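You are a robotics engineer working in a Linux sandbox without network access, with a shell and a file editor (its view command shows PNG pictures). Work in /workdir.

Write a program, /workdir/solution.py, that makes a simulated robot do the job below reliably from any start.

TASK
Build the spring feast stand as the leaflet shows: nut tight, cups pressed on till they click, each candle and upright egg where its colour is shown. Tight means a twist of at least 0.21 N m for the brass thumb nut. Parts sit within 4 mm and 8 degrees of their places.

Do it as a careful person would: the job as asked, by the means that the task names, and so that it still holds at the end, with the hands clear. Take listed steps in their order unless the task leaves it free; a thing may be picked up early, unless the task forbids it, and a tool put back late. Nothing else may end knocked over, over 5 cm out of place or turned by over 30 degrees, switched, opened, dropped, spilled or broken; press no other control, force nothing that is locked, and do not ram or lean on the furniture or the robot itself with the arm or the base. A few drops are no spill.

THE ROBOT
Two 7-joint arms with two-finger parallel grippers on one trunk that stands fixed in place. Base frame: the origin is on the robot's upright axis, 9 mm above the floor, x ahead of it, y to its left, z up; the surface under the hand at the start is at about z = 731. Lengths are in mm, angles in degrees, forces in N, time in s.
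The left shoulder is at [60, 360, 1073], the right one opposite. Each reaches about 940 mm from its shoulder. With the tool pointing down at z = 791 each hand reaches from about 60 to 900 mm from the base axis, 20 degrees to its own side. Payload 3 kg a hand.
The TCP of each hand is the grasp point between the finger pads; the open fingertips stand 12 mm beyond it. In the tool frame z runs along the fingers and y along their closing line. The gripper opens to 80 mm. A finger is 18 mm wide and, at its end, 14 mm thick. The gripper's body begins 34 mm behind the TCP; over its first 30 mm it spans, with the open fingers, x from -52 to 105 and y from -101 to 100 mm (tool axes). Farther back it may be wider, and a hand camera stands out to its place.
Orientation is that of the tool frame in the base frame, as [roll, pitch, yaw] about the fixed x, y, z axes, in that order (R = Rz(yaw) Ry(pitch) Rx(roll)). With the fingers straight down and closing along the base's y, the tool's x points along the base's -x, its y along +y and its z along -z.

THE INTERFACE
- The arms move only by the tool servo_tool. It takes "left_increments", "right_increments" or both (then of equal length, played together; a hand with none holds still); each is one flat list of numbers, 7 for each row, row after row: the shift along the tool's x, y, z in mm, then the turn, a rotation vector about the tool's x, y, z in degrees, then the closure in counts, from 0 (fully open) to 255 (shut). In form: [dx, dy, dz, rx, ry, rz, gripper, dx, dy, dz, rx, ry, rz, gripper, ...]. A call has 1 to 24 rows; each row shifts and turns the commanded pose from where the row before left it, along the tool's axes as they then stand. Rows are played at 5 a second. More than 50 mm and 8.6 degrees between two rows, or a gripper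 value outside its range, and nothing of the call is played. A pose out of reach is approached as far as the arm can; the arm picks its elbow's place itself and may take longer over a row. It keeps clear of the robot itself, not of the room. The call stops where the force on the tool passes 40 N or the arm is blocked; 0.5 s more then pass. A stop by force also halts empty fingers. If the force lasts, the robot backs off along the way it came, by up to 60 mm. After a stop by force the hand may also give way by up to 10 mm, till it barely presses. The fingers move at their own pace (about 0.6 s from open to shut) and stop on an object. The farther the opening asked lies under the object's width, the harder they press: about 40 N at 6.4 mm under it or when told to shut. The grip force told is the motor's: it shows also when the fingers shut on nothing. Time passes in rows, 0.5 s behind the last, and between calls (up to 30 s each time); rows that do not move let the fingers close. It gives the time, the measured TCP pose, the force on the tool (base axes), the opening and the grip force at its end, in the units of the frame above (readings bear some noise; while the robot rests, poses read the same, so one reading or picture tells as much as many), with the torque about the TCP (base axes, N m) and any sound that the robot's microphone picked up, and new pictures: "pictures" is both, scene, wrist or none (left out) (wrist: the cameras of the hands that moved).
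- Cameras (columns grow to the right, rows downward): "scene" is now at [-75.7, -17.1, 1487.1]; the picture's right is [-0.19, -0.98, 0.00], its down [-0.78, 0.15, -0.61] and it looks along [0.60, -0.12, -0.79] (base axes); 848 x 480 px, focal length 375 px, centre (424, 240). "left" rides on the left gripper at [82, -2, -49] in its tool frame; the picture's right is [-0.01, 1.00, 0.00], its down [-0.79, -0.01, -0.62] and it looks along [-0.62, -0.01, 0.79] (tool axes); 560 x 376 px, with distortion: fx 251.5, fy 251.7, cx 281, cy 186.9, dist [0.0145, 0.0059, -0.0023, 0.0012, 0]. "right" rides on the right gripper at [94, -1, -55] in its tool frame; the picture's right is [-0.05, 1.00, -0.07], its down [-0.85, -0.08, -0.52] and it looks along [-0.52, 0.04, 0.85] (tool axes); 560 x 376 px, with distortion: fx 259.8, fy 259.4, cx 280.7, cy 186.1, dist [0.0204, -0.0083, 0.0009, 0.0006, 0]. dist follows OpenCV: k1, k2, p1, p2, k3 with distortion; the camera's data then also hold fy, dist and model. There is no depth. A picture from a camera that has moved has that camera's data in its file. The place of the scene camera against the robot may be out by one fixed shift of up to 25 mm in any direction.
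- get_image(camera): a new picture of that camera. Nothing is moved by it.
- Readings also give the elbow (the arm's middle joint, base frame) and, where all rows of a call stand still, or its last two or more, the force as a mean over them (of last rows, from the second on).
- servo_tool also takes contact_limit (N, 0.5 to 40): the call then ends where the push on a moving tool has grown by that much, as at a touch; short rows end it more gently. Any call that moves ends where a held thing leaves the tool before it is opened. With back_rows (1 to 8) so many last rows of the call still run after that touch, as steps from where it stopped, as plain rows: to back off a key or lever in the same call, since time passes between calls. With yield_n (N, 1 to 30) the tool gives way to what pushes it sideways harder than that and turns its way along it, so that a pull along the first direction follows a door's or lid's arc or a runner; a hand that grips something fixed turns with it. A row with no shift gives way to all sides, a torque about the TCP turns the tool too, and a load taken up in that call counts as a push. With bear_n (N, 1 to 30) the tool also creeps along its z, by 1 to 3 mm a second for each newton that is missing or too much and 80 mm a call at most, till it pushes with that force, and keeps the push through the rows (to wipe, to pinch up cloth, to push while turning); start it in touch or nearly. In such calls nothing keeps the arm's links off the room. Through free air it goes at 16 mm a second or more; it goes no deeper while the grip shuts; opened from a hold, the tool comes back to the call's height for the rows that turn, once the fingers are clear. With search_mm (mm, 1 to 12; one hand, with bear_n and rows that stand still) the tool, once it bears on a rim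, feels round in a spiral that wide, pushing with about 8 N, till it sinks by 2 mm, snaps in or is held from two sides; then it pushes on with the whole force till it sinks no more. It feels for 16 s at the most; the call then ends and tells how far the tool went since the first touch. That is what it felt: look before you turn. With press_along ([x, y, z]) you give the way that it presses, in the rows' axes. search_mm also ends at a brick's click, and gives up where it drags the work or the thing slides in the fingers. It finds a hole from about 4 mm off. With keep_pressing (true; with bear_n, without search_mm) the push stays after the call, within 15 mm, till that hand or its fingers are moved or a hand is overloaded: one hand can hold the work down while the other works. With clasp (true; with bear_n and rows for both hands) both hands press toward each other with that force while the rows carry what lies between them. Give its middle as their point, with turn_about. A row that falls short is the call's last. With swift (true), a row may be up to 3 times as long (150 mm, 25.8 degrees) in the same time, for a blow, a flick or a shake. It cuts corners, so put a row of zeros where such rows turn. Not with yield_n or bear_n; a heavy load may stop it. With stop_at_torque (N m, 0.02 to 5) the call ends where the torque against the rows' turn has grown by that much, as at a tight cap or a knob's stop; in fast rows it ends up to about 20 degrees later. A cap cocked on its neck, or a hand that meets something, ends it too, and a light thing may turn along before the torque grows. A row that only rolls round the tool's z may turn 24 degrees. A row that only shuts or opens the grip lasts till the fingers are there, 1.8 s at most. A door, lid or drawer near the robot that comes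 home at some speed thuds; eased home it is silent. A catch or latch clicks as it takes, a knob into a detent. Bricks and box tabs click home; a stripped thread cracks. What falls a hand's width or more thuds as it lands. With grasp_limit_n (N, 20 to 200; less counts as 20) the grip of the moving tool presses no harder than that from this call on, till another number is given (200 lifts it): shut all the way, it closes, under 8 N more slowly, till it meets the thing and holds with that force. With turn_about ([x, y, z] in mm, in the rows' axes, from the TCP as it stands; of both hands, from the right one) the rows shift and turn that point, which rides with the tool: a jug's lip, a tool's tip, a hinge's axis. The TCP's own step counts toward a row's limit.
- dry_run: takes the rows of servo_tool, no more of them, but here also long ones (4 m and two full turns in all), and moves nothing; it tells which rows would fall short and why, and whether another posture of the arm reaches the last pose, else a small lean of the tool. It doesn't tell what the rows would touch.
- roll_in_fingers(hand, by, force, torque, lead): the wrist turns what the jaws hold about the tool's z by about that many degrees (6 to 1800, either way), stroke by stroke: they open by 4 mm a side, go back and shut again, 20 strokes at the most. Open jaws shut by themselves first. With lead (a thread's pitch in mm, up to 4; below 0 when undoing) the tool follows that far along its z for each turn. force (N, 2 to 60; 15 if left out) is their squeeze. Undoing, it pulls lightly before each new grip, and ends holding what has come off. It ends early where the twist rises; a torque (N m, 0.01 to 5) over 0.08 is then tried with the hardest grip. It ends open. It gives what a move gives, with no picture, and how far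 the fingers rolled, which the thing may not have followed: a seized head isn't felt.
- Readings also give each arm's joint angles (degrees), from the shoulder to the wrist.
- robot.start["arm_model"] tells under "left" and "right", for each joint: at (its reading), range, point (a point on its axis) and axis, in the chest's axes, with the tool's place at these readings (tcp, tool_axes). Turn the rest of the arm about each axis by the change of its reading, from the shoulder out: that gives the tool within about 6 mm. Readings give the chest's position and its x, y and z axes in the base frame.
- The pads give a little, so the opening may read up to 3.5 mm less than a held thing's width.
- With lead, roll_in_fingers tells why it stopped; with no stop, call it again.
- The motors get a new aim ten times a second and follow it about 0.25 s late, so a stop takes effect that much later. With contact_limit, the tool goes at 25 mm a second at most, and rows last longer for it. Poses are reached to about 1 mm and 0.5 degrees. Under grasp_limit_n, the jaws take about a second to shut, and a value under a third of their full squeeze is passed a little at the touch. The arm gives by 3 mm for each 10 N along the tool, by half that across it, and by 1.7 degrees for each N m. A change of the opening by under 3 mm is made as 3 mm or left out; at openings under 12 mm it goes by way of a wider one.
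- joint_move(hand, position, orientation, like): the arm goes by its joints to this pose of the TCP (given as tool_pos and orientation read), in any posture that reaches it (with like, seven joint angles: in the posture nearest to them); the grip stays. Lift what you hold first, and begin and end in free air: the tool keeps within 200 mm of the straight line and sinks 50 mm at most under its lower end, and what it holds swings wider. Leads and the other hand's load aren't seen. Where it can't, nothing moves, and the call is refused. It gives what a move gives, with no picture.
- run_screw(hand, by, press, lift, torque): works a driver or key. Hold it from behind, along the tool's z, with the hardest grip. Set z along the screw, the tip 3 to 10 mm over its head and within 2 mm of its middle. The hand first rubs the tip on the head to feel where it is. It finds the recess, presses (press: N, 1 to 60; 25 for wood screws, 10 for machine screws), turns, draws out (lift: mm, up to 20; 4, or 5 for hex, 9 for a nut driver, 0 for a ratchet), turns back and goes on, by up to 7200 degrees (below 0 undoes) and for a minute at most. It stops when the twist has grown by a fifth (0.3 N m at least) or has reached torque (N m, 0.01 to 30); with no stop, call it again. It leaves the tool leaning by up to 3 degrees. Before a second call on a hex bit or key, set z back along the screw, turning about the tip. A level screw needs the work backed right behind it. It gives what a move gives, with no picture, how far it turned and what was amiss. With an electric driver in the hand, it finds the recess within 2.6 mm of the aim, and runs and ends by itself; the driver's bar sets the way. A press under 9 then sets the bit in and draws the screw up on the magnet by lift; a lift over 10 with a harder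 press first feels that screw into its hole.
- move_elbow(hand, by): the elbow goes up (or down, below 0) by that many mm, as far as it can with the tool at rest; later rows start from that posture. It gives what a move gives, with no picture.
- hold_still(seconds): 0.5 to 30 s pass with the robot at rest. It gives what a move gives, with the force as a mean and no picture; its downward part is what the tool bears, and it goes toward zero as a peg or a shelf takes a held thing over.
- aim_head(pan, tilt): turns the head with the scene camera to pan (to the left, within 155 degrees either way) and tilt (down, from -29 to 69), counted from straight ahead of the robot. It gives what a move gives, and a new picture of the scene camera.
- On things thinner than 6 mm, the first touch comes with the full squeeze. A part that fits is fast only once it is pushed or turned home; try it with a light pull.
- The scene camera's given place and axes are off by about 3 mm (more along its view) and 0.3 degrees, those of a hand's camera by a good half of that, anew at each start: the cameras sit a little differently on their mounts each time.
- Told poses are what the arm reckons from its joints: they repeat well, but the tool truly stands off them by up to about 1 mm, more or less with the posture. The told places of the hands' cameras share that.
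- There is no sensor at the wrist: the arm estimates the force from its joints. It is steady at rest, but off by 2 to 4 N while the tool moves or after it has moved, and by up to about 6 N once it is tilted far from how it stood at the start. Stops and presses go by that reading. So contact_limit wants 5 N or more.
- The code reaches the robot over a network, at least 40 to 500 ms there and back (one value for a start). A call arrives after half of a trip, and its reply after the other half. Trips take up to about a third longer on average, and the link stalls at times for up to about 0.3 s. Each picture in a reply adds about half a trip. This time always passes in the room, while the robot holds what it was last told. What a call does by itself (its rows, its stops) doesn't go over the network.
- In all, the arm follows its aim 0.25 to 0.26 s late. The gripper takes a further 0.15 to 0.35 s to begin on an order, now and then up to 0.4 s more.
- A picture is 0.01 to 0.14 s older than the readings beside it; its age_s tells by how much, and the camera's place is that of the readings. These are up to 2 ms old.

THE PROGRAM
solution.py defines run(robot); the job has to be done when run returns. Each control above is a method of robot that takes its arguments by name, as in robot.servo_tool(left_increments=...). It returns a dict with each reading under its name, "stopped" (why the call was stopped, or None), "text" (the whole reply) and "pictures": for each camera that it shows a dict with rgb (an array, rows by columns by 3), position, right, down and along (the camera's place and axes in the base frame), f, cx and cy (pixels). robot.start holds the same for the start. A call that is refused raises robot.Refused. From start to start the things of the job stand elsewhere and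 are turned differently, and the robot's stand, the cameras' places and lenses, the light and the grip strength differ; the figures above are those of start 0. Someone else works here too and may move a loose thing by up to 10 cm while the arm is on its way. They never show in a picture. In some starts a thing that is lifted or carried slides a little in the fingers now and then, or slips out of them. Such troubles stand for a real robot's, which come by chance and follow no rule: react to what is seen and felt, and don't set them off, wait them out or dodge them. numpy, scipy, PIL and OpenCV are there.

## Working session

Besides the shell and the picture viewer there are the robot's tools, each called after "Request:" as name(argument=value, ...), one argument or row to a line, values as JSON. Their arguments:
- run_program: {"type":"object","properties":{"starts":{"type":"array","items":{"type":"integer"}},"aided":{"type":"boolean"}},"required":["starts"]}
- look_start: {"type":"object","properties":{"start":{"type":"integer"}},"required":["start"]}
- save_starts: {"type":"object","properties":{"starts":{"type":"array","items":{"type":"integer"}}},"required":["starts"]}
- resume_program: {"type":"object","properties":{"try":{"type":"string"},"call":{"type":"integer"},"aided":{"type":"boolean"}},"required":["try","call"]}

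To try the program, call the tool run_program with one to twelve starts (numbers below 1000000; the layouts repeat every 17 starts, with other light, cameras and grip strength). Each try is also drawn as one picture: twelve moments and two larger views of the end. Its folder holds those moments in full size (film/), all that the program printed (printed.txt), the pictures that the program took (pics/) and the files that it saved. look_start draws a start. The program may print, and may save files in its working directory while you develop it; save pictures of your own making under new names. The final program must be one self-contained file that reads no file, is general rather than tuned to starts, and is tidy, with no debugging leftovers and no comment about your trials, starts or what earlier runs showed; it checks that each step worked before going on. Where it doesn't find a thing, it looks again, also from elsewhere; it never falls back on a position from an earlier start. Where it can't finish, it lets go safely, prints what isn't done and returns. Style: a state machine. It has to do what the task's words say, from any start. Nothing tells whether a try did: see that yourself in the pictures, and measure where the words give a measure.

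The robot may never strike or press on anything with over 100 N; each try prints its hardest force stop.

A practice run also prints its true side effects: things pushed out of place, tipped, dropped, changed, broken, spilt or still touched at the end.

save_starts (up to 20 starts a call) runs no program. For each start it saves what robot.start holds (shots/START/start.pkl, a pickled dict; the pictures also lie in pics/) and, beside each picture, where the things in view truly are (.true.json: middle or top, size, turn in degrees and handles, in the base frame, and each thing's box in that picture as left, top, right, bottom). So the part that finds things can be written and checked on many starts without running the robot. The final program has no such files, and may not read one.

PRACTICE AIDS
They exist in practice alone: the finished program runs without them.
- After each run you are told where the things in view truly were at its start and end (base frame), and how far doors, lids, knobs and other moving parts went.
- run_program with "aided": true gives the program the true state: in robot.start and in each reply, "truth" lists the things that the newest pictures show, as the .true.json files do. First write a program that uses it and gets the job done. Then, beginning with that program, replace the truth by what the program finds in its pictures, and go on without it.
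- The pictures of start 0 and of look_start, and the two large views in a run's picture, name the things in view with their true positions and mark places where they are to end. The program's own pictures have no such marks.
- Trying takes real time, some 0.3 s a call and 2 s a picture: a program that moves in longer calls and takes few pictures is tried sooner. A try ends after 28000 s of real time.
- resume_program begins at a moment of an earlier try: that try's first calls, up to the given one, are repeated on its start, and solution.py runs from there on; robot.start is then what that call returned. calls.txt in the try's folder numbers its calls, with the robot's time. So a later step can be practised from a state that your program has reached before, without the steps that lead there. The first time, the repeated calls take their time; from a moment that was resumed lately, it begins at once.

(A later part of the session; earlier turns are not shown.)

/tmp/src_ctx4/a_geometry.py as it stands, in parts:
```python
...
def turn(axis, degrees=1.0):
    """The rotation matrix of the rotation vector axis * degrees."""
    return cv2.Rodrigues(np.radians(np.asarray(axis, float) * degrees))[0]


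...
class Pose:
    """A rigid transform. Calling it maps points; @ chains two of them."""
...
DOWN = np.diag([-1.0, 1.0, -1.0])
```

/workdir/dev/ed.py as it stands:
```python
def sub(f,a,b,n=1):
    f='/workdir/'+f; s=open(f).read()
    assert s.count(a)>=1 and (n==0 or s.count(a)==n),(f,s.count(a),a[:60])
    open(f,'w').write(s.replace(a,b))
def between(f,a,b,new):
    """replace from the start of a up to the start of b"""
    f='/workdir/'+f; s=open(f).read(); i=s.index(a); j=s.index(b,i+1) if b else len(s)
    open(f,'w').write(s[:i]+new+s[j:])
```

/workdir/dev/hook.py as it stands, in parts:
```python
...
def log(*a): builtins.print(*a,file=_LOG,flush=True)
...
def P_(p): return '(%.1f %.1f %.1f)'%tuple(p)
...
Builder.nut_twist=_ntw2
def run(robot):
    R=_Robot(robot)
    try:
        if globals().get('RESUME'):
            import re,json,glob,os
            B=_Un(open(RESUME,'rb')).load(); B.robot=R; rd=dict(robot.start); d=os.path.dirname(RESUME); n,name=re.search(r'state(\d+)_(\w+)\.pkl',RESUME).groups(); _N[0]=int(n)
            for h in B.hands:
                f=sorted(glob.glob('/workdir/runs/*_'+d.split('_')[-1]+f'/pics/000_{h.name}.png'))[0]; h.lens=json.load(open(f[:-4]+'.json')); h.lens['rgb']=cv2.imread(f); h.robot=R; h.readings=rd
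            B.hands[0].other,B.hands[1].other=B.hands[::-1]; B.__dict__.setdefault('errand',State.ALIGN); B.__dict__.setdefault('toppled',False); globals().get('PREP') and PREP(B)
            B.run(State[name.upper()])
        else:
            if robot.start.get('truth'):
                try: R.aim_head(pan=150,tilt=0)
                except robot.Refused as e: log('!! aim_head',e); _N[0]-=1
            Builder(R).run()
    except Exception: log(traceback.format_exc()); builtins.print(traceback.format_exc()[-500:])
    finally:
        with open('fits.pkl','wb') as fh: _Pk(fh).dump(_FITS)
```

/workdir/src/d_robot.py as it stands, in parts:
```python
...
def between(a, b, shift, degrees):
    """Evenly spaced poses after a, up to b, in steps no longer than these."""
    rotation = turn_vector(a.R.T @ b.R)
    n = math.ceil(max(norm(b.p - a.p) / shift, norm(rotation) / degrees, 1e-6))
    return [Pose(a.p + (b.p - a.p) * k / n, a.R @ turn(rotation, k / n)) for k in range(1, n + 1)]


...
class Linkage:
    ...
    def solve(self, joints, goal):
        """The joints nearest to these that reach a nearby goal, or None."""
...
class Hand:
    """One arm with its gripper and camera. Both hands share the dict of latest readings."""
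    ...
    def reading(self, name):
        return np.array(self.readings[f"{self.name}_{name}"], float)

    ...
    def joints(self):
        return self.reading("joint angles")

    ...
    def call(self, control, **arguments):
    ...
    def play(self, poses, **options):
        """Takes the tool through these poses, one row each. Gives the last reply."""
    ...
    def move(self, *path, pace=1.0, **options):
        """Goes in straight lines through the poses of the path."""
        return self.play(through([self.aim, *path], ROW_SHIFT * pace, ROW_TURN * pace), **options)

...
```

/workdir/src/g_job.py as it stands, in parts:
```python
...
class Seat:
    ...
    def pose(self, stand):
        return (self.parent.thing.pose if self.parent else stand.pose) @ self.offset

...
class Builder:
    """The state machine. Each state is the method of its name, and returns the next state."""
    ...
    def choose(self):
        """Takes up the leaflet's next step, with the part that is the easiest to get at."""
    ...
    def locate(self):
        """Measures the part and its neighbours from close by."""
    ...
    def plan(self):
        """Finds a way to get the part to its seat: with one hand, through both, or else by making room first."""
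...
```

```bash
cd /workdir; sed -n 138,141p runs/022_start35/calls.txt | cut -c1-300; ls runs/022_start35 | grep -v state | head; cat > dev/x1.py <<'E'
def PREP(B):
    h=B.hands[1]; B.hand=h
    def J(t): log(t,h.joints,'elbow',h.reading('elbow'),P_(h.pose.p))
    J('start'); B.plan(); rows=B.option.rows; j=h.joints
    for r in rows:
        pj=h.linkage.solve(h.joints,r); h.play([r]); log('   pred',pj); J('   real')
    for goal in (Pose([444.6,-292.5,866.5],turn(Z,-60)@DOWN),Pose([500.5,-386.9,866.6],turn(Z,-30)@DOWN)):
        for r in between(h.aim,goal,45,8):
            pj=h.linkage.solve(h.joints,r); h.play([r]); log('   pred',pj); J('   real')
    h.move(Pose([480,-400,1066],DOWN)); J('home')
    r=h.call('joint_move',hand='right',position=[480.,-400.,1066.],orientation=[-180.,0.,-180.],like=[0.,0.,0.,120.,0.,60.,0.]); J('jm'); log(r['text'][:300])
    r=h.call('joint_move',hand='right',position=[480.,-400.,1066.],orientation=[-180.,0.,-180.],like=[140.,20.,-140.,120.,0.,60.,0.]); J('jm'); log(r['text'][:300])
    r=h.call('joint_move',hand='right',position=[480.,-400.,1066.],orientation=[-180.,0.,-180.],like=[0.,0.,0.,120.,0.,60.,0.]); J('jm'); log(r['text'][:300])
    raise Exception('end')
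RESUME='/workdir/runs/022_start35/state0136_plan.pkl'
E
./mk "$(cat dev/x1.py)"
```

```text
138 266.3 s servo_tool
139 270.8 s servo_tool
140 270.9 s get_image
141 271.7 s servo_tool
calls.txt
film
film.png
fits.pkl
log.txt
pics
printed.txt
solution.py
```

Request:
resume_program(
  try="022_start35",
  call=136,
)

```text
start 35: the program ran to its end; ended at 302 s after 30 calls; force stops 0; side effects: none; picture: runs/023_start35/film.png
truly, at the start (base frame, mm): copper feast stand middle [475.0, 21.0, 796.0], turned -100.0 degrees; walnut hub block middle [396.0, 315.0, 752.0], turned 70.0 degrees; copper top dish middle [381.0, 419.0, 756.0], turned -121.0 degrees; ribboned wheat pot middle [632.0, 126.0, 761.0], turned -176.0 degrees; brass candle arm middle [718.0, 237.0, 748.0], turned 172.0 degrees; red feast candle middle [545.0, -380.0, 783.0], turned 81.0 degrees; red wooden egg middle [490.0, -485.0, 759.0], turned 120.0 degrees; brass candle arm middle [798.0, 311.0, 748.0], turned 160.0 degrees; blue feast candle middle [538.0, -241.0, 783.0], turned -26.0 degrees; blue wooden egg middle [466.0, -283.0, 769.0], turned -35.0 degrees; brass candle arm middle [498.0, 504.0, 749.0], turned 93.0 degrees; green feast candle middle [541.0, -280.0, 783.0], turned 118.0 degrees; green wooden egg middle [504.0, -190.0, 767.0], turned -53.0 degrees; brass candle arm middle [315.0, 349.0, 748.0], turned 99.0 degrees; yellow feast candle middle [536.0, -441.0, 783.0], turned 33.0 degrees; yellow wooden egg middle [459.0, -346.0, 769.0], turned 87.0 degrees
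truly, at the end (base frame, mm): copper feast stand middle [472.0, 21.0, 796.0], turned -99.0 degrees; walnut hub block middle [396.0, 315.0, 752.0], turned 70.0 degrees; copper top dish middle [381.0, 419.0, 756.0], turned -121.0 degrees; ribboned wheat pot middle [632.0, 126.0, 761.0], turned -176.0 degrees; brass candle arm middle [718.0, 237.0, 748.0], turned 172.0 degrees; red feast candle middle [545.0, -379.0, 783.0], turned 81.0 degrees; red wooden egg middle [540.0, 70.0, 764.0], turned -124.0 degrees; brass candle arm middle [798.0, 311.0, 748.0], turned 160.0 degrees; blue feast candle middle [537.0, -240.0, 783.0], turned -26.0 degrees; blue wooden egg middle [424.0, 87.0, 766.0], turned -80.0 degrees; brass candle arm middle [498.0, 504.0, 749.0], turned 93.0 degrees; green feast candle middle [540.0, -280.0, 783.0], turned 118.0 degrees; green wooden egg middle [407.0, -27.0, 766.0], turned -7.0 degrees; brass candle arm middle [315.0, 349.0, 748.0], turned 99.0 degrees; yellow feast candle middle [535.0, -440.0, 783.0], turned 33.0 degrees; yellow wooden egg middle [459.0, -345.0, 769.0], turned 86.0 degrees
aceback (most recent call last):
  File "solution.py", line 2316, in run
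    B.hands[0].other,B.hands[1].other=B.hands[::-1]; B.__dict__.setdefault('errand',State.ALIGN); B.__dict__.setdefault('toppled',False); globals().get('PREP') and PREP(B)
                                                                                                                                                                    ~~~~^^^
  File "solution.py", line 2339, in PREP
    raise Exception('end')
Exception: end
```

```bash
cd /workdir && grep -v '^   #' runs/023_start35/log.txt | cut -c1-330 | awk '/pred/{p=$0; next} /real/{print p, "|", $0; next} {print}' | sed -E 's/ +/ /g; s/elbow.*//' | head -42; tail -5 runs/023_start35/calls.txt
```

```text
start [-23. 4.7 24.5 153.3 57.1 9.1 -84.7] 
PLAN yellow egg #136 t214
 = yellow candle (461.2 -345.7 779.4) tilt 30.8 q 0.45 | SET_ASIDE cost 19 lean 16 spin -1
 pred [-23. 4.7 24.4 153.3 57.1 9.1 -84.7] | real [-23. 4.7 24.4 153.3 57.1 9.2 -84.7] 
 pred [-20.9 8.8 22.2 149.4 47.6 7.3 -73.2] | real [-20.6 8.9 22. 149.2 48.7 7.4 -74.2] 
 pred [-16.2 12.1 17.2 145.6 38.6 6.9 -62. ] | real [-15.5 11.9 16.5 145.6 38.5 7. -61.9] 
 pred [-10.8 14.3 11.8 142.2 32.2 7.3 -52.8] | real [-10.5 14.3 11.4 142.1 32.1 7.9 -52.7] 
 pred [ -6.5 15.7 7.7 140.1 28.5 7.6 -45.9] | real [ -5.5 15.7 6.7 140. 27.6 7.8 -44.6] 
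 pred [ -2.6 16.2 4.2 139.4 26. 7.7 -39.8] | real [ -2.7 16.2 4.3 139.5 26.1 7.3 -40. ] 
 pred [ 0.6 15.6 1.6 140.5 24.7 7.1 -34.9] | real [ 0.6 15.4 1.5 140.5 24.5 7.5 -34.9] 
 pred [ 3.4 13.8 -0.5 143.6 23.8 5.9 -30.5] | real [ 4. 13.7 -1.2 143.6 22.8 6.1 -29.7] 
 pred [ 6.4 11. -2.6 148.4 22.8 4. -25.8] | real [ 6.6 11. -2.8 148.3 22.5 4.2 -25.4] 
 pred [ 10.7 7.3 -5.9 154.5 20.6 1.8 -19.9] | real [ 9.6 7.3 -4.7 154.4 21.5 1.9 -21. ] 
 pred [ 17.1 2.8 -12.6 161.8 12.9 -0.7 -9.8] | real [ 20.8 2.8 -17. 162.2 8.7 -1.3 -6.2] 
 pred [ 12.8 -2.6 -16.4 167.7 -24.4 0.2 22. ] | real [ 14.8 -2.8 -18.5 167.6 -25.3 0.6 22.9] 
 pred [ 30.5 4.1 -37.2 166. -38.8 -6.3 34.1] | real [ 24.1 3.9 -31.8 165.4 -42.7 -5.6 37.1] 
 pred [ 22.6 2. -26.7 165.6 -34.4 -1.3 39.2] | real [ 25.8 2.1 -29.9 165.6 -34.8 -1.4 40.2] 
 pred [ 26.1 0.6 -26.8 165.2 -26.1 2.8 41.4] | real [ 27. 0.8 -28.1 165.1 -28.8 2.8 43.5] 
 pred [ 28.1 -0.3 -26.3 164.4 -21.1 6.8 46. ] | real [ 27.9 -0.3 -26.1 164.5 -19.4 6.5 44.4] 
 pred [ 28.9 -1.2 -25. 163.3 -17. 10.7 51.2] | real [ 28.7 -1. -24.9 163.3 -17.4 10.4 51.4] 
 pred [ 29.7 -1.5 -24. 162.1 -12.8 14.2 56. ] | real [ 29.5 -1.5 -23.8 161.9 -12.6 14.6 56. ] 
 pred [ 30.3 -1.8 -23. 160.8 -9. 17.7 61.1] | real [ 30. -2. -22.9 160.9 -9.6 17.4 61.5] 
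 pred [ 30.8 -2. -22.2 159.4 -5.3 20.8 66.2] | real [ 30.6 -2. -22.1 159.3 -5.3 21.1 66.3] 
 pred [ 31.2 -2. -21.5 158.1 -1.7 23.9 71.2] | real [ 31. -1.9 -21.4 158. -1.7 24. 70.9] 
 pred [ 29.7 -0.4 -23.5 156.1 -0.4 24.5 58.9] | real [ 29.4 -0.4 -23.3 156. -0.4 24.6 58.8] 
 pred [ 28. 1.3 -24.9 153.9 1.3 25. 46.8] | real [ 27.6 1.2 -24.6 154.1 1.2 24.7 46.8] 
 pred [ 25.9 3.3 -25.7 151.5 3.3 25.7 34.7] | real [ 25.4 3.2 -25.4 151.6 3.4 25.5 34.6] 
 pred [ 23.3 5.3 -26. 148.9 5.1 26.4 22.8] | real [ 23. 5.4 -25.6 148.8 5.4 26.5 22.4] 
home [ 23.3 -23.8 -26.9 141.5 -12.1 60.9 4.6] 
jm [-15.1 -21.7 9.1 142. 4. 59.6 -8.6] 
time_s: 290.6
left_tool_pos: [479.4, 452.7, 1063.9]
left_orientation: [179.9, -0.3, 179.9]
left_wrist_force: [1.3, -2.0, 0.8]
left_moment: [0.23, -0.05, -0.02]
left_gripper_width: 80.0
left_gripper_force: 0.1
left_joint angles: [1.4, -20.3, -13.1, 140.7, -5.4, 59.5, -8.2]
left_
jm [ 137.9 26. -145.8 141.5 16.3 61.5 -18.4] 
time_s: 296.1
left_tool_pos: [479.4, 452.8, 1063.8]
162 285.6 s servo_tool
163 288.0 s servo_tool
164 290.6 s joint_move
165 296.1 s joint_move
166 301.6 s joint_move
```

```bash
cd /workdir && python3 - <<'E'
exec(open('dev/ed.py').read())
sub('dev/hook.py',"def run(robot):","""_pl=Hand.play
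def _pl2(s,poses,**k):
    j0=j=s.joints; low=abs(j[5]); hi=j[3]
    for p in poses:
        if j is not None: j=s.linkage.solve(j,p)
        if j is not None: low=min(low,abs(j[5])); hi=max(hi,j[3])
    r=_pl(s,poses,**k)
    if not r['stopped'] and 'bear_n' not in k and (j is None or np.abs(j-s.joints).max()>12): log('  posture from',j0.round(),'pred',None if j is None else j.round(),'real',s.joints.round(),'min j6 %.0f max j4 %.0f rows %d'%(low,hi,len(poses)))
    return r
Hand.play=_pl2
def run(robot):""")
E
cat > dev/x1.py <<'E'
def PREP(B):
    h=B.hands[1]; B.hand=h
    def trav(rows):
        log('travel')
        for r in rows:
            pj=h.linkage.solve(h.joints,r); x=h.play([r]); log('   pred',pj.round() if pj is not None else None,'real',h.joints.round(),x['stopped'])
    B.travel=trav
    B.choose(); B.locate()
    raise Exception('end')
RESUME='/workdir/runs/022_start35/state0142_choose.pkl'
E
./mk "$(cat dev/x1.py)"
```

```text
(no output)
```

Request:
resume_program(
  try="022_start35",
  call=142,
)

```text
start 35: the program ran to its end; ended at 276 s after 0 calls; force stops 0; side effects: none; picture: runs/024_start35/film.png
truly, at the start (base frame, mm): copper feast stand middle [475.0, 21.0, 796.0], turned -100.0 degrees; walnut hub block middle [396.0, 315.0, 752.0], turned 70.0 degrees; copper top dish middle [381.0, 419.0, 756.0], turned -121.0 degrees; ribboned wheat pot middle [632.0, 126.0, 761.0], turned -176.0 degrees; brass candle arm middle [718.0, 237.0, 748.0], turned 172.0 degrees; red feast candle middle [545.0, -380.0, 783.0], turned 81.0 degrees; red wooden egg middle [490.0, -485.0, 759.0], turned 120.0 degrees; brass candle arm middle [798.0, 311.0, 748.0], turned 160.0 degrees; blue feast candle middle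 [538.0, -241.0, 783.0], turned -26.0 degrees; blue wooden egg middle [466.0, -283.0, 769.0], turned -35.0 degrees; brass candle arm middle [498.0, 504.0, 749.0], turned 93.0 degrees; green feast candle middle [541.0, -280.0, 783.0], turned 118.0 degrees; green wooden egg middle [504.0, -190.0, 767.0], turned -53.0 degrees; brass candle arm middle [315.0, 349.0, 748.0], turned 99.0 degrees; yellow feast candle middle [536.0, -441.0, 783.0], turned 33.0 degrees; yellow wooden egg middle [459.0, -346.0, 769.0], turned 87.0 degrees
truly, at the end (base frame, mm): copper feast stand middle [472.0, 21.0, 796.0], turned -99.0 degrees; walnut hub block middle [396.0, 315.0, 752.0], turned 70.0 degrees; copper top dish middle [381.0, 419.0, 756.0], turned -121.0 degrees; ribboned wheat pot middle [632.0, 126.0, 761.0], turned -176.0 degrees; brass candle arm middle [718.0, 237.0, 748.0], turned 172.0 degrees; red feast candle middle [545.0, -379.0, 783.0], turned 81.0 degrees; red wooden egg middle [540.0, 70.0, 764.0], turned -124.0 degrees; brass candle arm middle [798.0, 311.0, 748.0], turned 160.0 degrees; blue feast candle middle [537.0, -240.0, 783.0], turned -26.0 degrees; blue wooden egg middle [424.0, 87.0, 766.0], turned -80.0 degrees; brass candle arm middle [498.0, 504.0, 749.0], turned 93.0 degrees; green feast candle middle [540.0, -280.0, 783.0], turned 118.0 degrees; green wooden egg middle [407.0, -27.0, 766.0], turned -7.0 degrees; brass candle arm middle [315.0, 349.0, 748.0], turned 99.0 degrees; yellow feast candle middle [535.0, -440.0, 783.0], turned 33.0 degrees; yellow wooden egg middle [459.0, -345.0, 769.0], turned 86.0 degrees
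                                                                                                                                                                   ~~~~^^^
  File "solution.py", line 2343, in PREP
    B.choose(); B.locate()
    ~~~~~~~~^^
  File "solution.py", line 2295, in f
    with open(f'state{_N[0]:04d}_{name}.pkl','wb') as fh: _Pk(fh).dump(s)
                                                          ~~~~~~~~~~~~^^^
AttributeError: Can't get local object 'PREP.<locals>.trav'
```

```bash
cd /workdir && grep -v '^   #' runs/024_start35/log.txt | cut -c1-200 | sed -E 's/ +/ /g' | head -22
```

```text
Traceback (most recent call last):
 File "solution.py", line 2326, in run
 B.hands[0].other,B.hands[1].other=B.hands[::-1]; B.__dict__.setdefault('errand',State.ALIGN); B.__dict__.setdefault('toppled',False); globals().get('PREP') and PREP(B)
 ~~~~^^^
 File "solution.py", line 2343, in PREP
 B.choose(); B.locate()
 ~~~~~~~~^^
 File "solution.py", line 2295, in f
 with open(f'state{_N[0]:04d}_{name}.pkl','wb') as fh: _Pk(fh).dump(s)
 ~~~~~~~~~~~~^^^
AttributeError: Can't get local object 'PREP.<locals>.trav'
```

```bash
cd /workdir && cat > dev/x1.py <<'E'
def trav(s,rows):
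    log('travel'); h=s.hand
    for r in rows:
        pj=h.linkage.solve(h.joints,r); x=h.play([r]); log('   pred',pj.round() if pj is not None else None,'real',h.joints.round(),x['stopped'])
Builder.travel=trav
STOP=lambda s,n:n=='plan'
RESUME='/workdir/runs/022_start35/state0142_choose.pkl'
E
./mk "$(cat dev/x1.py)"
```

```text
(no output)
```

Request:
resume_program(
  try="022_start35",
  call=142,
)

```text
start 35: the program ran to its end; ended at 287 s after 14 calls; force stops 0; side effects: none; picture: runs/025_start35/film.png
truly, at the start (base frame, mm): copper feast stand middle [475.0, 21.0, 796.0], turned -100.0 degrees; walnut hub block middle [396.0, 315.0, 752.0], turned 70.0 degrees; copper top dish middle [381.0, 419.0, 756.0], turned -121.0 degrees; ribboned wheat pot middle [632.0, 126.0, 761.0], turned -176.0 degrees; brass candle arm middle [718.0, 237.0, 748.0], turned 172.0 degrees; red feast candle middle [545.0, -380.0, 783.0], turned 81.0 degrees; red wooden egg middle [490.0, -485.0, 759.0], turned 120.0 degrees; brass candle arm middle [798.0, 311.0, 748.0], turned 160.0 degrees; blue feast candle middle [538.0, -241.0, 783.0], turned -26.0 degrees; blue wooden egg middle [466.0, -283.0, 769.0], turned -35.0 degrees; brass candle arm middle [498.0, 504.0, 749.0], turned 93.0 degrees; green feast candle middle [541.0, -280.0, 783.0], turned 118.0 degrees; green wooden egg middle [504.0, -190.0, 767.0], turned -53.0 degrees; brass candle arm middle [315.0, 349.0, 748.0], turned 99.0 degrees; yellow feast candle middle [536.0, -441.0, 783.0], turned 33.0 degrees; yellow wooden egg middle [459.0, -346.0, 769.0], turned 87.0 degrees
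truly, at the end (base frame, mm): copper feast stand middle [472.0, 21.0, 796.0], turned -99.0 degrees; walnut hub block middle [396.0, 315.0, 752.0], turned 70.0 degrees; copper top dish middle [381.0, 419.0, 756.0], turned -121.0 degrees; ribboned wheat pot middle [632.0, 126.0, 761.0], turned -176.0 degrees; brass candle arm middle [718.0, 237.0, 748.0], turned 172.0 degrees; red feast candle middle [545.0, -379.0, 783.0], turned 81.0 degrees; red wooden egg middle [540.0, 70.0, 764.0], turned -124.0 degrees; brass candle arm middle [798.0, 311.0, 748.0], turned 160.0 degrees; blue feast candle middle [537.0, -240.0, 783.0], turned -26.0 degrees; blue wooden egg middle [424.0, 87.0, 766.0], turned -80.0 degrees; brass candle arm middle [498.0, 504.0, 749.0], turned 93.0 degrees; green feast candle middle [540.0, -280.0, 783.0], turned 118.0 degrees; green wooden egg middle [407.0, -27.0, 766.0], turned -7.0 degrees; brass candle arm middle [315.0, 349.0, 748.0], turned 99.0 degrees; yellow feast candle middle [535.0, -440.0, 783.0], turned 33.0 degrees; yellow wooden egg middle [459.0, -345.0, 769.0], turned 86.0 degrees
Not done: yellow egg, hub, arm, arm, arm
```

```bash
cd /workdir && grep -v '^   #' runs/025_start35/log.txt | cut -c1-200 | sed -E 's/ +/ /g' | head -22; grep -v '^   #' runs/022_start33/log.txt | cut -c1-180 | sed -n 7,45p
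```

```text
CHOOSE yellow egg #142 t3
LOCATE yellow egg #142 t3
travel
 pred [ 29. -12. -34. 168. -30. 12. 26.] real [ 29. -12. -33. 168. -30. 13. 26.] None
 pred [ 33. -10. -36. 168. -27. 9. 18.] real [ 32. -10. -35. 168. -28. 9. 19.] None
 pred [ 38. -9. -40. 168. -22. 5. 9.] real [ 38. -9. -40. 168. -23. 5. 9.] None
 pred [ 49. -7. -48. 169. -15. 2. -2.] real [ 50. -8. -49. 168. -14. 2. -3.] None
 pred [ 68. -7. -64. 169. -5. -2. -15.] real [ 68. -7. -64. 169. -6. -2. -15.] None
 pred [ 88. -9. -83. 168. -3. -5. -24.] real [ 89. -9. -84. 168. -3. -5. -24.] None
 pred [ 89. -9. -84. 168. -3. -5. -24.] real [ 89. -9. -85. 168. -3. -6. -24.] None
travel
 pred [ 89. -9. -85. 168. -3. -5. -24.] real [ 89. -9. -85. 168. -3. -6. -24.] None
 pred [ 93. -11. -94. 166. -4. -3. -29.] real [ 92. -11. -93. 165. -4. -2. -29.] None
 pred [ 97. -12. -103. 162. -5. -1. -34.] real [ 97. -13. -103. 162. -5. -1. -34.] None
 pred [ 99. -15. -110. 158. -6. 2. -37.] real [ 99. -15. -110. 158. -6. 2. -37.] None
 pred [ 99. -15. -110. 158. -6. 2. -37.] real [ 99. -14. -110. 158. -6. 2. -37.] None
!! Not done: yellow egg, hub, arm, arm, arm, arm, dish, nut, cup, cup, cup, cup, pot, blue candle, green candle, yellow candle, red candle
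  stand (558.0 -0.4 732.3) yaw 8.1 scale 0.9611 ['red', 'blue', 'green', 'yellow', 'blue', 'green', 'yellow', 'red'] 20
CHOOSE  #29 t99
LOCATE red egg #29 t99
PLAN red egg #33 t117
  = blue candle (629.1 -173.4 778.1) tilt 0.0 q 0.77 err(1.1 1.6 -1.9) tilt 0/0 dyaw -0 | SET_ASIDE cost 2 lean 0 spin 50
PICK red egg #33 t148
  fit3 r41 [36] d (0.1 -1.0 0.0) rot (-0.2 0.2 -0.2) sup 0.74 len 266
SET_ASIDE red egg #40 t184
  hold blue candle ref 39 q 0.34 0.42 prior err(-2.8 1.0 1.3) tilt 0/0 dyaw 0
CHOOSE red egg #45 t199
LOCATE red egg #45 t199
PLAN red egg #49 t207
  = red egg (720.7 -174.8 749.3) tilt 99.2 q 0.82 err(0.7 -0.8 0.3) tilt 99/99 dyaw -0 | SET_ASIDE cost 167 lean 21 spin -141
PICK red egg #49 t222
  fit4 r25 [53] d (-0.4 0.3 -0.0) rot (-0.0 -0.1 0.8) sup 0.90 len 460
SET_ASIDE red egg #57 t255
  hold red egg ref 56 q 0.71 0.71 prior err(0.1 0.7 1.0) tilt 99/97 dyaw 0
CHOOSE red egg #63 t278
LOCATE red egg #63 t278
PLAN red egg #67 t290
  = red egg (753.4 -518.8 749.0) tilt 99.1 q 0.92 err(0.4 0.2 0.0) tilt 99/99 dyaw 0 | ALIGN cost 74 lean 9 spin 93
PICK red egg #67 t301
  fit5 r25 [70] d (-1.0 0.4 0.3) rot (0.7 0.0 1.5) sup 0.69 len 446
ALIGN red egg #74 t328
  hold red egg ref 73 q 0.47 0.41 prior err(0.1 -0.3 -0.7) tilt 90/90 dyaw -0
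  fit6 r132 [76, 78] d (1.5 0.6 -0.0) rot (0.0 0.0 1.1) sup 0.07 len 3216
  fit7 r132 [76, 78] d (10.4 -2.4 -0.0) rot (0.0 0.0 3.7) sup 0.09 len 3092
  fit8 r132 [81, 83, 85] d (5.2 0.2 -0.0) rot (0.0 -0.0 -0.5) sup 0.08 len 3748
  fit9 r132 [81, 83, 85] d (25.1 7.8 0.0) rot (0.0 0.0 1.9) sup 0.13 len 3520
  fit10 r138 [81, 83, 85] d (2.0 2.0 -4.0) rot (0.0 -0.0 -0.1) sup 0.83 len 3726
  fit11 r138 [81, 83, 85] d (-0.1 -0.0 -0.2) rot (0.0 -0.0 -0.1) sup 0.87 len 3726
!! align (red egg): the stand is not where it was
RECOVER red egg #85 t374
ALIGN red egg #85 t374
  hold red egg ref 73 q 0.46 0.35 0.38 0.30 0.35 0.21 0.49 0.23 prior err(0.0 -0.3 -0.0) tilt 110/110 dyaw 0 SLID (1.7 -0.0 2.3) r15.4 now err(1.7 -0.3 2.2) tilt 95/110 dyaw 0
  fit12 r132 [88, 90] d (0.8 -0.3 -0.0) rot (0.0 -0.0 -0.0) sup 0.91 len 2620
INSERT red egg #91 t403
!! insert (red egg): the part does not go into its seat
RECOVER red egg #125 t488
```

```bash
cd /workdir && grep -v '^   #' runs/022_start33/log.txt | cut -c1-180 | sed -n 46,66p; grep -A9 'SET_ASIDE' runs/022_start33/log.txt | tail -10 | cut -c1-150; sed -n '/^PICK red egg #49/,/^ALIGN/p' runs/022_start33/log.txt | grep servo | cut -c1-100
```

```text
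SET_ASIDE red egg #126 t494
  hold red egg ref 91 q 0.47 0.22 0.47 0.27 0.48 0.34 0.22 0.44 prior err(1.7 0.3 2.9) tilt 35/61 dyaw 0 SLID (-0.9 -0.0 1.3) r-9.9 now err(0.8 0.3 4.1) tilt 45/61 dyaw 0
CHOOSE red egg #132 t523
LOCATE red egg #132 t523
PLAN red egg #136 t532
  = red egg (759.8 -521.8 749.1) tilt 99.2 q 0.91 err(-0.2 -0.8 0.1) tilt 99/99 dyaw -0 | None cost 50 lean 18 spin -80
PUSH red egg #137 t557
  fit13 r25 [140] d (0.1 0.6 0.0) rot (-0.1 -0.0 0.6) sup 0.95 len 349
CHOOSE red egg #143 t588
LOCATE red egg #143 t588
PLAN red egg #147 t597
!! plan (red egg): there is no room to take the part
RECOVER red egg #148 t744
CHOOSE red egg #151 t772
LOCATE red egg #151 t772
PLAN red egg #155 t781
  = red egg (757.7 -540.6 749.1) tilt 99.0 q 0.94 err(-0.3 -0.6 0.1) tilt 99/99 dyaw -0 | None cost 49 lean 18 spin -90
PUSH red egg #156 t823
  fit14 r25 [159] d (0.2 0.3 0.2) rot (-0.1 -0.5 0.5) sup 0.91 len 405
CHOOSE red egg #162 t859
LOCATE red egg #162 t859
SET_ASIDE red egg #126 t494
   #127 pic
  hold red egg ref 91 q 0.47 0.22 0.47 0.27 0.48 0.34 0.22 0.44 prior err(1.7 0.3 2.9) tilt 35/61 dyaw 0 SLID (-0.9 -0.0 1.3) r-9.9 now err(0.8 0.3 4.
   #128 r servo 24 (746.1 -434.5 903.4) F(1 -2 -2) M 0.06 w 36.4 j3 115 j7 -52 
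   #129 r servo 8 (759.9 -515.0 782.9) F(-0 -2 -2) M 0.16 w 36.4 j3 122 j7 -43 
   #130 r servo 15 contac=6.5 (761.4 -516.0 752.6) F(0 -2 -3) M 0.23 w 36.4 j3 124 j7 -43 {'stopped': 'stopped in row 15 (right hand): the force on th
   #131 r servo 1 (761.6 -516.0 752.6) F(0 -2 -3) M 0.22 w 46.5 j3 124 j7 -43 
   #132 r servo 6 (757.6 -513.6 792.9) F(2 -2 -2) M 0.01 w 46.5 j3 122 j7 -43 
CHOOSE red egg #132 t523
LOCATE red egg #132 t523
   #50 r servo 1 (726.7 -119.0 866.2) F(4 -2 -2) M 0.15 w 54.9 j3 -7 j7 30 
   #51 r servo 24 (712.0 -166.3 884.3) F(-0 -2 -2) M 0.06 w 54.9 j3 29 j7 -115 
   #52 r servo 14 (706.2 -186.6 793.2) F(2 -1 -1) M 0.14 w 54.9 j3 36 j7 -176 
   #54 r servo 18 contac=9.0 (718.1 -177.0 753.6) F(3 -2 -0) M 0.15 w 54.9 j3 32 j7 -174 
   #55 r servo 1 grasp_=35 (718.1 -177.1 753.6) F(2 -2 -0) M 0.16 w 36.4 j3 32 j7 -174 
   #57 r servo 8 (718.1 -177.5 802.4) F(1 -2 -3) M 0.08 w 36.4 j3 37 j7 -176 
   #59 r servo 24 (758.8 -512.1 803.5) F(1 -2 -3) M 0.09 w 36.4 j3 -5 j7 -63 
   #60 r servo 1 (758.4 -511.5 778.5) F(1 -4 -3) M -0.03 w 36.4 j3 -6 j7 -62 
   #61 r servo 14 contac=6.5 (758.2 -511.7 753.8) F(-0 -3 -1) M 0.18 w 36.4 j3 -6 j7 -61 {'stopped':
   #62 r servo 1 (758.1 -511.5 753.7) F(-1 -2 -2) M 0.18 w 46.2 j3 -6 j7 -61 
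   #63 r servo 6 (754.7 -492.1 787.9) F(1 -3 -2) M -0.07 w 46.2 j3 -5 j7 -61 
   #64 r servo 22 (761.9 -463.9 867.1) F(2 -0 -3) M 0.03 w 46.2 j3 1 j7 -15 
   #66 r servo 6 (761.5 -516.5 867.1) F(1 0 -3) M 0.06 w 46.2 j3 18 j7 -53 
   #68 r servo 1 (761.2 -515.6 867.3) F(1 -0 -3) M 0.08 w 55.3 j3 18 j7 -53 
   #69 r servo 14 (753.2 -522.9 794.8) F(0 -1 -1) M 0.11 w 55.3 j3 22 j7 -103 
   #71 r servo 17 contac=9.0 (753.0 -516.5 752.5) F(0 -2 -2) M 0.24 w 55.3 j3 21 j7 -102 
   #72 r servo 1 grasp_=35 (753.1 -516.4 752.4) F(0 -2 -2) M 0.24 w 36.4 j3 21 j7 -102 
   #74 r servo 8 (752.9 -516.6 803.0) F(-0 -1 -4) M 0.02 w 36.4 j3 22 j7 -102 
```

View /workdir/runs/022_start33/film.png

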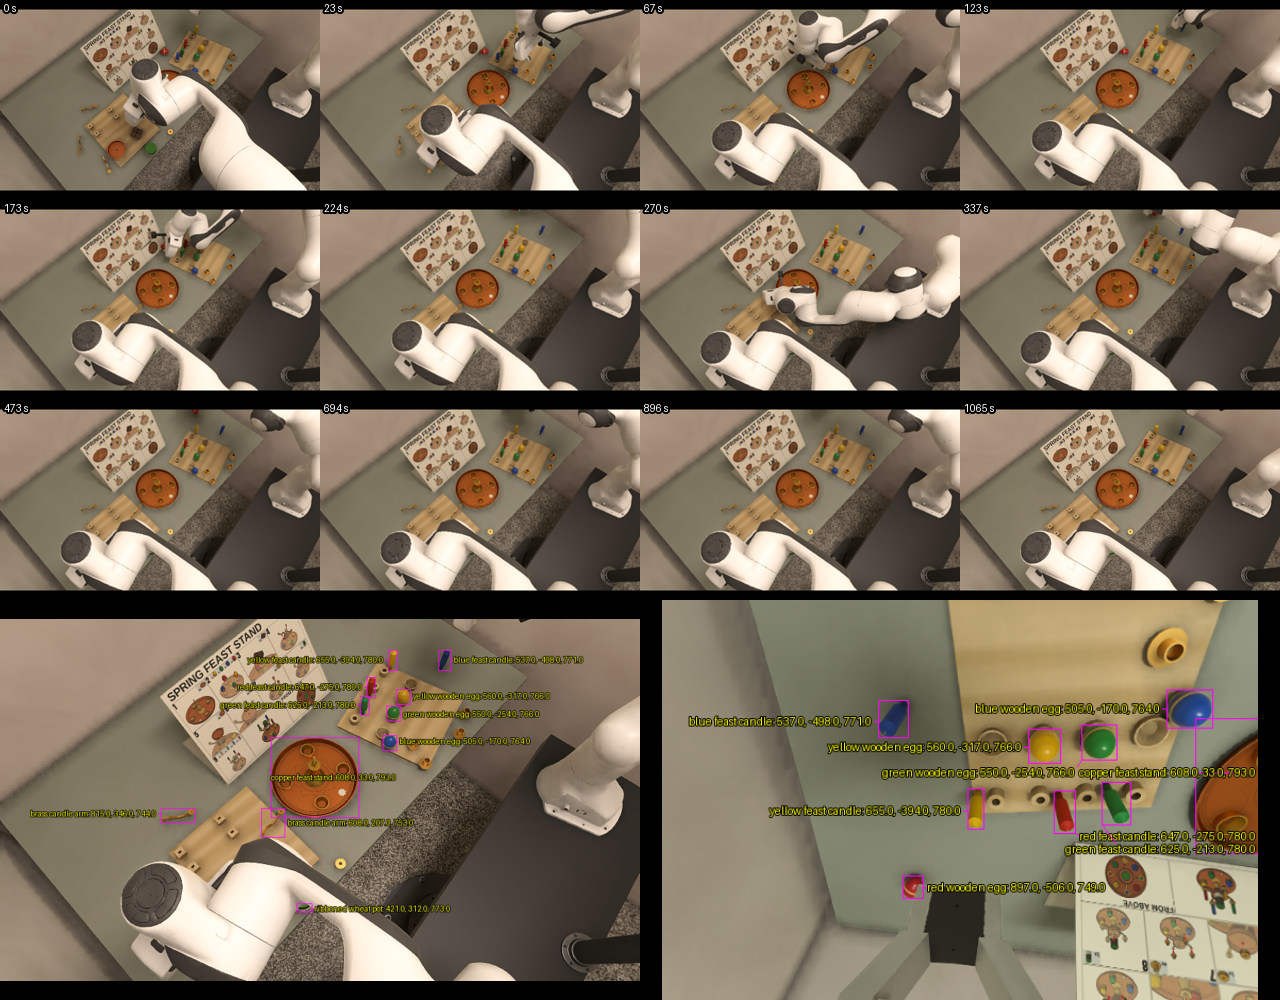

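```bash
cd /workdir && L=runs/022_start43/log.txt; grep -v '^   #' $L | grep -v '^  fit\|^CHOOSE\|^LOCATE\|^RECOVER' | sed -n '/PLAN arm/,/PLAN dish/p' | cut -c1-170 | grep -v '^VERIFY\|^RELEASE\|^INSERT\|^PLAN\|^PICK'; grep -B2 'met something' $L | grep servo | cut -c1-120
```

```text
  = arm (714.3 -22.8 751.9) tilt 7.3 q 0.82 err(1.3 0.2 -0.1) tilt 7/6 dyaw -0 | ALIGN cost 36 lean 7 spin -66
ALIGN arm #172 t598
  hold arm ref 171 q 0.94 0.76 prior err(-0.9 0.5 -0.1) tilt 20/21 dyaw 0
  sight arm fit28 True q0.98 off (-0.0 0.1 -0.0) ideal (-0.0 0.1 -0.0) tilt 4.4 err(-0.1 0.7 0.3) tilt 4/4 dyaw 0
  = arm (366.1 26.8 752.4) tilt 7.1 q 0.85 err(1.1 -0.2 0.4) tilt 7/6 dyaw -0 | ALIGN cost 24 lean 7 spin -89
ALIGN arm #194 t682
  hold arm ref 193 q 0.88 0.99 prior err(0.4 0.6 0.7) tilt 20/21 dyaw 0
  sight arm fit33 True q0.93 off (0.3 0.6 -0.1) ideal (0.3 0.6 -0.1) tilt 5.1 err(0.9 0.9 0.2) tilt 5/5 dyaw -0
  = arm (816.2 235.5 752.2) tilt 6.9 q 0.81 err(1.2 0.5 0.2) tilt 7/6 dyaw -0 | ALIGN cost 39 lean 7 spin -45
ALIGN arm #216 t736
  hold arm ref 215 q 0.89 0.58 0.58 0.51 0.60 0.54 0.55 0.30 prior err(0.0 -0.6 -0.8) tilt 0/1 dyaw -0
  sight arm fit38 True q0.94 off (0.8 -0.3 0.1) ideal (0.8 -0.3 0.1) tilt 1.4 err(0.6 0.3 0.4) tilt 1/2 dyaw -0
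  = arm (675.5 57.3 744.3) tilt 89.9 q 0.78 err(1.5 0.3 -0.7) tilt 90/90 dyaw -1 | HAND_OVER cost 139 lean 11 spin -172
!! pick (arm): the hand met something on its way to the part
  = arm (675.1 56.9 743.8) tilt 89.8 q 0.76 err(1.1 -0.1 -1.2) tilt 90/90 dyaw -0 | HAND_OVER cost 139 lean 11 spin -171
!! pick (arm): the hand met something on its way to the part
  = arm (674.6 56.6 745.6) tilt 89.5 q 0.79 err(0.6 -0.4 0.6) tilt 90/90 dyaw -1 | HAND_OVER cost 144 lean 10 spin -171
!! pick (arm): the hand met something on its way to the part
  = arm (674.9 56.9 744.6) tilt 89.1 q 0.74 err(0.9 -0.1 -0.4) tilt 89/90 dyaw -1 | HAND_OVER cost 157 lean 10 spin -171
!! pick (arm): the hand met something on its way to the part
  = arm (675.1 56.8 745.7) tilt 92.4 q 0.75 err(1.1 -0.2 0.7) tilt 92/90 dyaw -0 | HAND_OVER cost 149 lean 10 spin -172
HAND_OVER arm #289 t995
  hold arm ref 288 q 0.45 0.55 prior err(1.4 -0.7 -1.6) tilt 50/48 dyaw 0
!! hand_over (arm): no free way for the hand
HAND_OVER arm #299 t1037
  hold arm ref 288 q 0.53 0.66 prior err(0.2 -1.0 0.1) tilt 68/68 dyaw -0
!! hand_over (arm): the part is not in the hand as expected
SET_ASIDE arm #305 t1078
  hold arm ref 288 q 0.53 0.69 prior err(0.2 -1.0 0.1) tilt 68/68 dyaw -0
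  = arm (677.9 352.7 744.9) tilt 90.1 q 0.85 err(-0.1 0.7 -0.1) tilt 90/90 dyaw -0 | HAND_OVER cost 101 lean 5 spin -59
HAND_OVER arm #324 t1135
  hold arm ref 323 q 0.64 0.59 prior err(0.2 1.0 -1.0) tilt 46/46 dyaw 1
ALIGN arm #338 t1180
  hold arm ref 336 q 0.76 0.64 prior err(-0.3 -0.6 0.3) tilt 0/1 dyaw -1
  sight arm fit51 True q0.92 off (0.0 -0.1 -0.0) ideal (0.0 -0.1 -0.0) tilt 1.0 err(-0.1 -0.4 0.6) tilt 1/1 dyaw 0
   #236 l servo 12 contac=9.0 (638.3 45.0 760.3) F(1 0 -2) M 0.03 w 38.5 j3 30 j7 -106 {'stopped': 'stopped in row 12 (l
   #248 l servo 11 contac=9.0 (639.0 45.3 760.5) F(-1 0 0) M 0.08 w 38.5 j3 25 j7 -107 {'stopped': 'stopped in row 11 (l
   #260 l servo 11 contac=9.0 (638.6 44.1 760.5) F(0 -0 0) M 0.05 w 38.5 j3 20 j7 -112 {'stopped': 'stopped in row 11 (l
   #273 l servo 11 contac=9.0 (638.0 44.4 760.7) F(1 0 0) M 0.05 w 38.5 j3 25 j7 -109 {'stopped': 'stopped in row 11 (le
```

```bash
cd /workdir && L=runs/022_start43/log.txt; sed -n '/^TIGHTEN/,/^VERIFY nut/p' $L | grep 'bear\|twist' | cut -c1-125 | tail -7; sed -n '/^VERIFY nut/,$p' $L | grep -v '^   #.*pic\|^CHOOSE\|^LOCATE\|^RECOVER\|^VERIFY\|^RELEASE\|^INSERT\|^PLAN\|^PICK\|^ALIGN\|^PRESS' | grep '^  [a-z=]\|bear\|^!!\|6\.5' | sed -E "s/\{'stopped.*//; s/j3.*j7 -?[0-9]+//" | cut -c1-150 | head -48
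```

```text
   #418 l servo 24 bear_n=12.0 stop_a=0.7 (541.4 -141.3 865.5) F(-4 6 12) M -0.04 w 24.8 j3 54 j7 -154 
   #425 l servo 24 bear_n=12.0 stop_a=0.7 (542.1 -142.2 865.8) F(-2 3 11) M 0.0 w 24.5 j3 52 j7 -155 
   #433 l servo 24 bear_n=12.0 stop_a=0.7 (542.3 -142.0 864.6) F(-0 3 10) M -0.02 w 24.9 j3 50 j7 -156 
   #440 l servo 24 bear_n=12.0 stop_a=0.7 (541.7 -141.3 863.8) F(-2 4 12) M 0.02 w 24.5 j3 48 j7 -157 
   #447 l servo 5 bear_n=12.0 keep_p=True (542.7 -142.1 866.9) F(-0 3 10) M 0.03 w 24.8 j3 14 j7 27 
   #448 l servo 12 bear_n=12.0 (542.9 -142.4 864.8) F(-1 3 13) M 0.22 w 24.5 j3 20 j7 -5 
  twist 0.55 grip 29.1
  fit60 r129 [452] d (1.3 -0.6 -0.0) rot (0.0 -0.0 -0.0) sup 0.67 len 1236
  sight nut fit61 True q0.59 off (-0.1 -0.3 0.0) ideal (-0.1 -0.3 0.0) tilt 1.8 err(1.1 -0.4 -1.8) tilt 2/0 dyaw -0
  = cup (453.3 -289.1 760.9) tilt 0.0 q 0.95  | ALIGN cost 0 lean 0 spin 5
  fit62 r18 [461] d (-0.1 -0.1 0.0) rot (0.1 -0.3 0.2) sup 0.88 len 360
  hold cup ref 464 q 0.74 0.75 prior err(0.6 0.7 0.8) tilt 1/1 dyaw 0
  fit63 r129 [467, 469] d (-0.9 0.7 -0.0) rot (-0.0 -0.0 -0.1) sup 0.75 len 2228
  fit64 r44 [467, 469] d (-0.3 0.0 -0.0) rot (0.0 0.5 0.2) sup 0.87 len 415
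   #473 r servo 12 contac=6.5 (453.5 -153.8 866.5) F(-3 1 -0) M -0.15 w 18.1  
   #474 r servo 12 bear_n=28.0 (452.9 -152.9 850.1) F(-14 -1 26) M -0.11 w 18.1  
   #475 r servo 12 bear_n=28.0 (452.2 -152.6 848.7) F(-14 1 25) M 0.01 w 18.1  
   #476 r servo 12 bear_n=28.0 (451.1 -153.5 848.1) F(-10 2 27) M -0.15 w 18.1  
   #477 r servo 12 bear_n=28.0 (454.8 -152.4 849.2) F(-17 1 31) M -0.11 w 18.1  
   #478 r servo 12 bear_n=28.0 (453.7 -152.5 849.3) F(-15 1 26) M -0.17 w 18.1  
!! press (cup): the cup did not snap on
  hold cup ref 464 q 0.72 0.70 prior err(0.9 -0.2 1.0) tilt 5/4 dyaw 0
  fit65 r129 [484, 486] d (4.2 0.7 -0.0) rot (-0.0 0.0 -0.3) sup 0.76 len 986
  fit66 r44 [484, 486] d (-0.1 0.0 0.0) rot (0.0 -1.8 0.1) sup 0.92 len 393
   #490 r servo 12 contac=6.5 (635.2 -127.6 862.5) F(0 3 3) M -0.08 w 18.1  
   #491 r servo 12 bear_n=28.0 (637.1 -126.4 850.2) F(3 2 27) M -0.12 w 18.1  
   #492 r servo 12 bear_n=28.0 (638.1 -125.9 849.1) F(2 2 28) M 0.08 w 18.1  
   #493 r servo 12 bear_n=28.0 (639.1 -125.6 847.6) F(1 3 27) M 0.1 w 18.1  
   #494 r servo 12 bear_n=28.0 (635.8 -125.6 848.7) F(4 1 28) M -0.24 w 18.1  
   #495 r servo 12 bear_n=28.0 (637.2 -126.0 847.6) F(4 1 29) M 0.1 w 18.1  
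!! press (cup): the cup did not snap on
  hold cup ref 464 q 0.73 0.72 prior err(0.4 0.4 0.8) tilt 3/3 dyaw 0
   #502 r servo 14 contac=6.5 (443.7 -638.9 761.6) F(1 1 1) M -0.24 w 18.1  
   #505 r servo 11 (450.2 -645.1 866.5) F(-1 2 -0) M -0.27 w 28.1  
  = cup (444.4 -639.5 752.7) tilt 0.0 q 0.92 err(0.4 0.5 -0.3) tilt 0/0 dyaw -0 | ALIGN cost 2 lean 0 spin -10
  fit67 r18 [511] d (-0.9 0.3 -0.0) rot (-0.0 -0.1 -0.1) sup 0.97 len 357
  hold cup ref 514 q 0.75 0.66 prior err(-0.2 1.0 0.6) tilt 0/0 dyaw 0
  fit68 r129 [517, 519] d (-0.7 0.0 -0.0) rot (-0.0 -0.0 -0.6) sup 0.78 len 1140
  fit69 r44 [517, 519] d (0.1 -0.0 -0.0) rot (-0.1 -0.3 0.6) sup 0.95 len 457
   #523 r servo 12 contac=6.5 (635.3 -127.5 863.2) F(2 4 1) M -0.12 w 18.1  
   #524 r servo 12 bear_n=28.0 (637.5 -126.3 849.5) F(6 2 26) M 0.03 w 18.1  
   #525 r servo 12 bear_n=28.0 (638.5 -126.2 848.3) F(4 2 27) M -0.01 w 18.1  
   #526 r servo 12 bear_n=28.0 (639.4 -125.8 847.0) F(4 1 26) M -0.01 w 18.1  
   #527 r servo 12 bear_n=28.0 (636.5 -126.3 848.2) F(6 2 29) M 0.05 w 18.1  
   #528 r servo 12 bear_n=28.0 (637.4 -126.0 848.0) F(7 3 26) M -0.02 w 18.1  
!! press (cup): the cup did not snap on
  hold cup ref 514 q 0.75 0.15 0.66 0.63 0.70 0.16 0.16 0.13 prior err(-100.5 18.7 -172.0) tilt 2/0 dyaw -0 SLID (0.4 0.0 -1.2) r3.8 now err(-100.1 18
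  fit70 r129 [536, 538] d (-1.8 -0.5 0.0) rot (-0.0 -0.0 0.9) sup 0.70 len 3071
  fit71 r44 [536, 538] d (0.1 0.0 -0.0) rot (0.0 0.7 0.4) sup 0.87 len 234
   #542 r servo 12 contac=6.5 (454.2 -154.6 865.3) F(-5 1 1) M -0.05 w 18.1  
   #543 r servo 12 bear_n=28.0 (456.2 -153.2 850.2) F(-16 -1 26) M 0.1 w 18.1  
   #544 r servo 12 bear_n=28.0 (454.9 -153.2 848.9) F(-11 -0 24) M -0.15 w 18.1  
   #545 r servo 12 bear_n=28.0 (454.2 -152.7 847.1) F(-13 -1 25) M -0.16 w 18.1  
   #546 r servo 12 bear_n=28.0 (457.8 -152.5 849.5) F(-15 -0 28) M -0.17 w 18.1  
   #547 r servo 12 bear_n=28.0 (456.8 -153.1 849.3) F(-13 -1 28) M -0.12 w 18.1  
```

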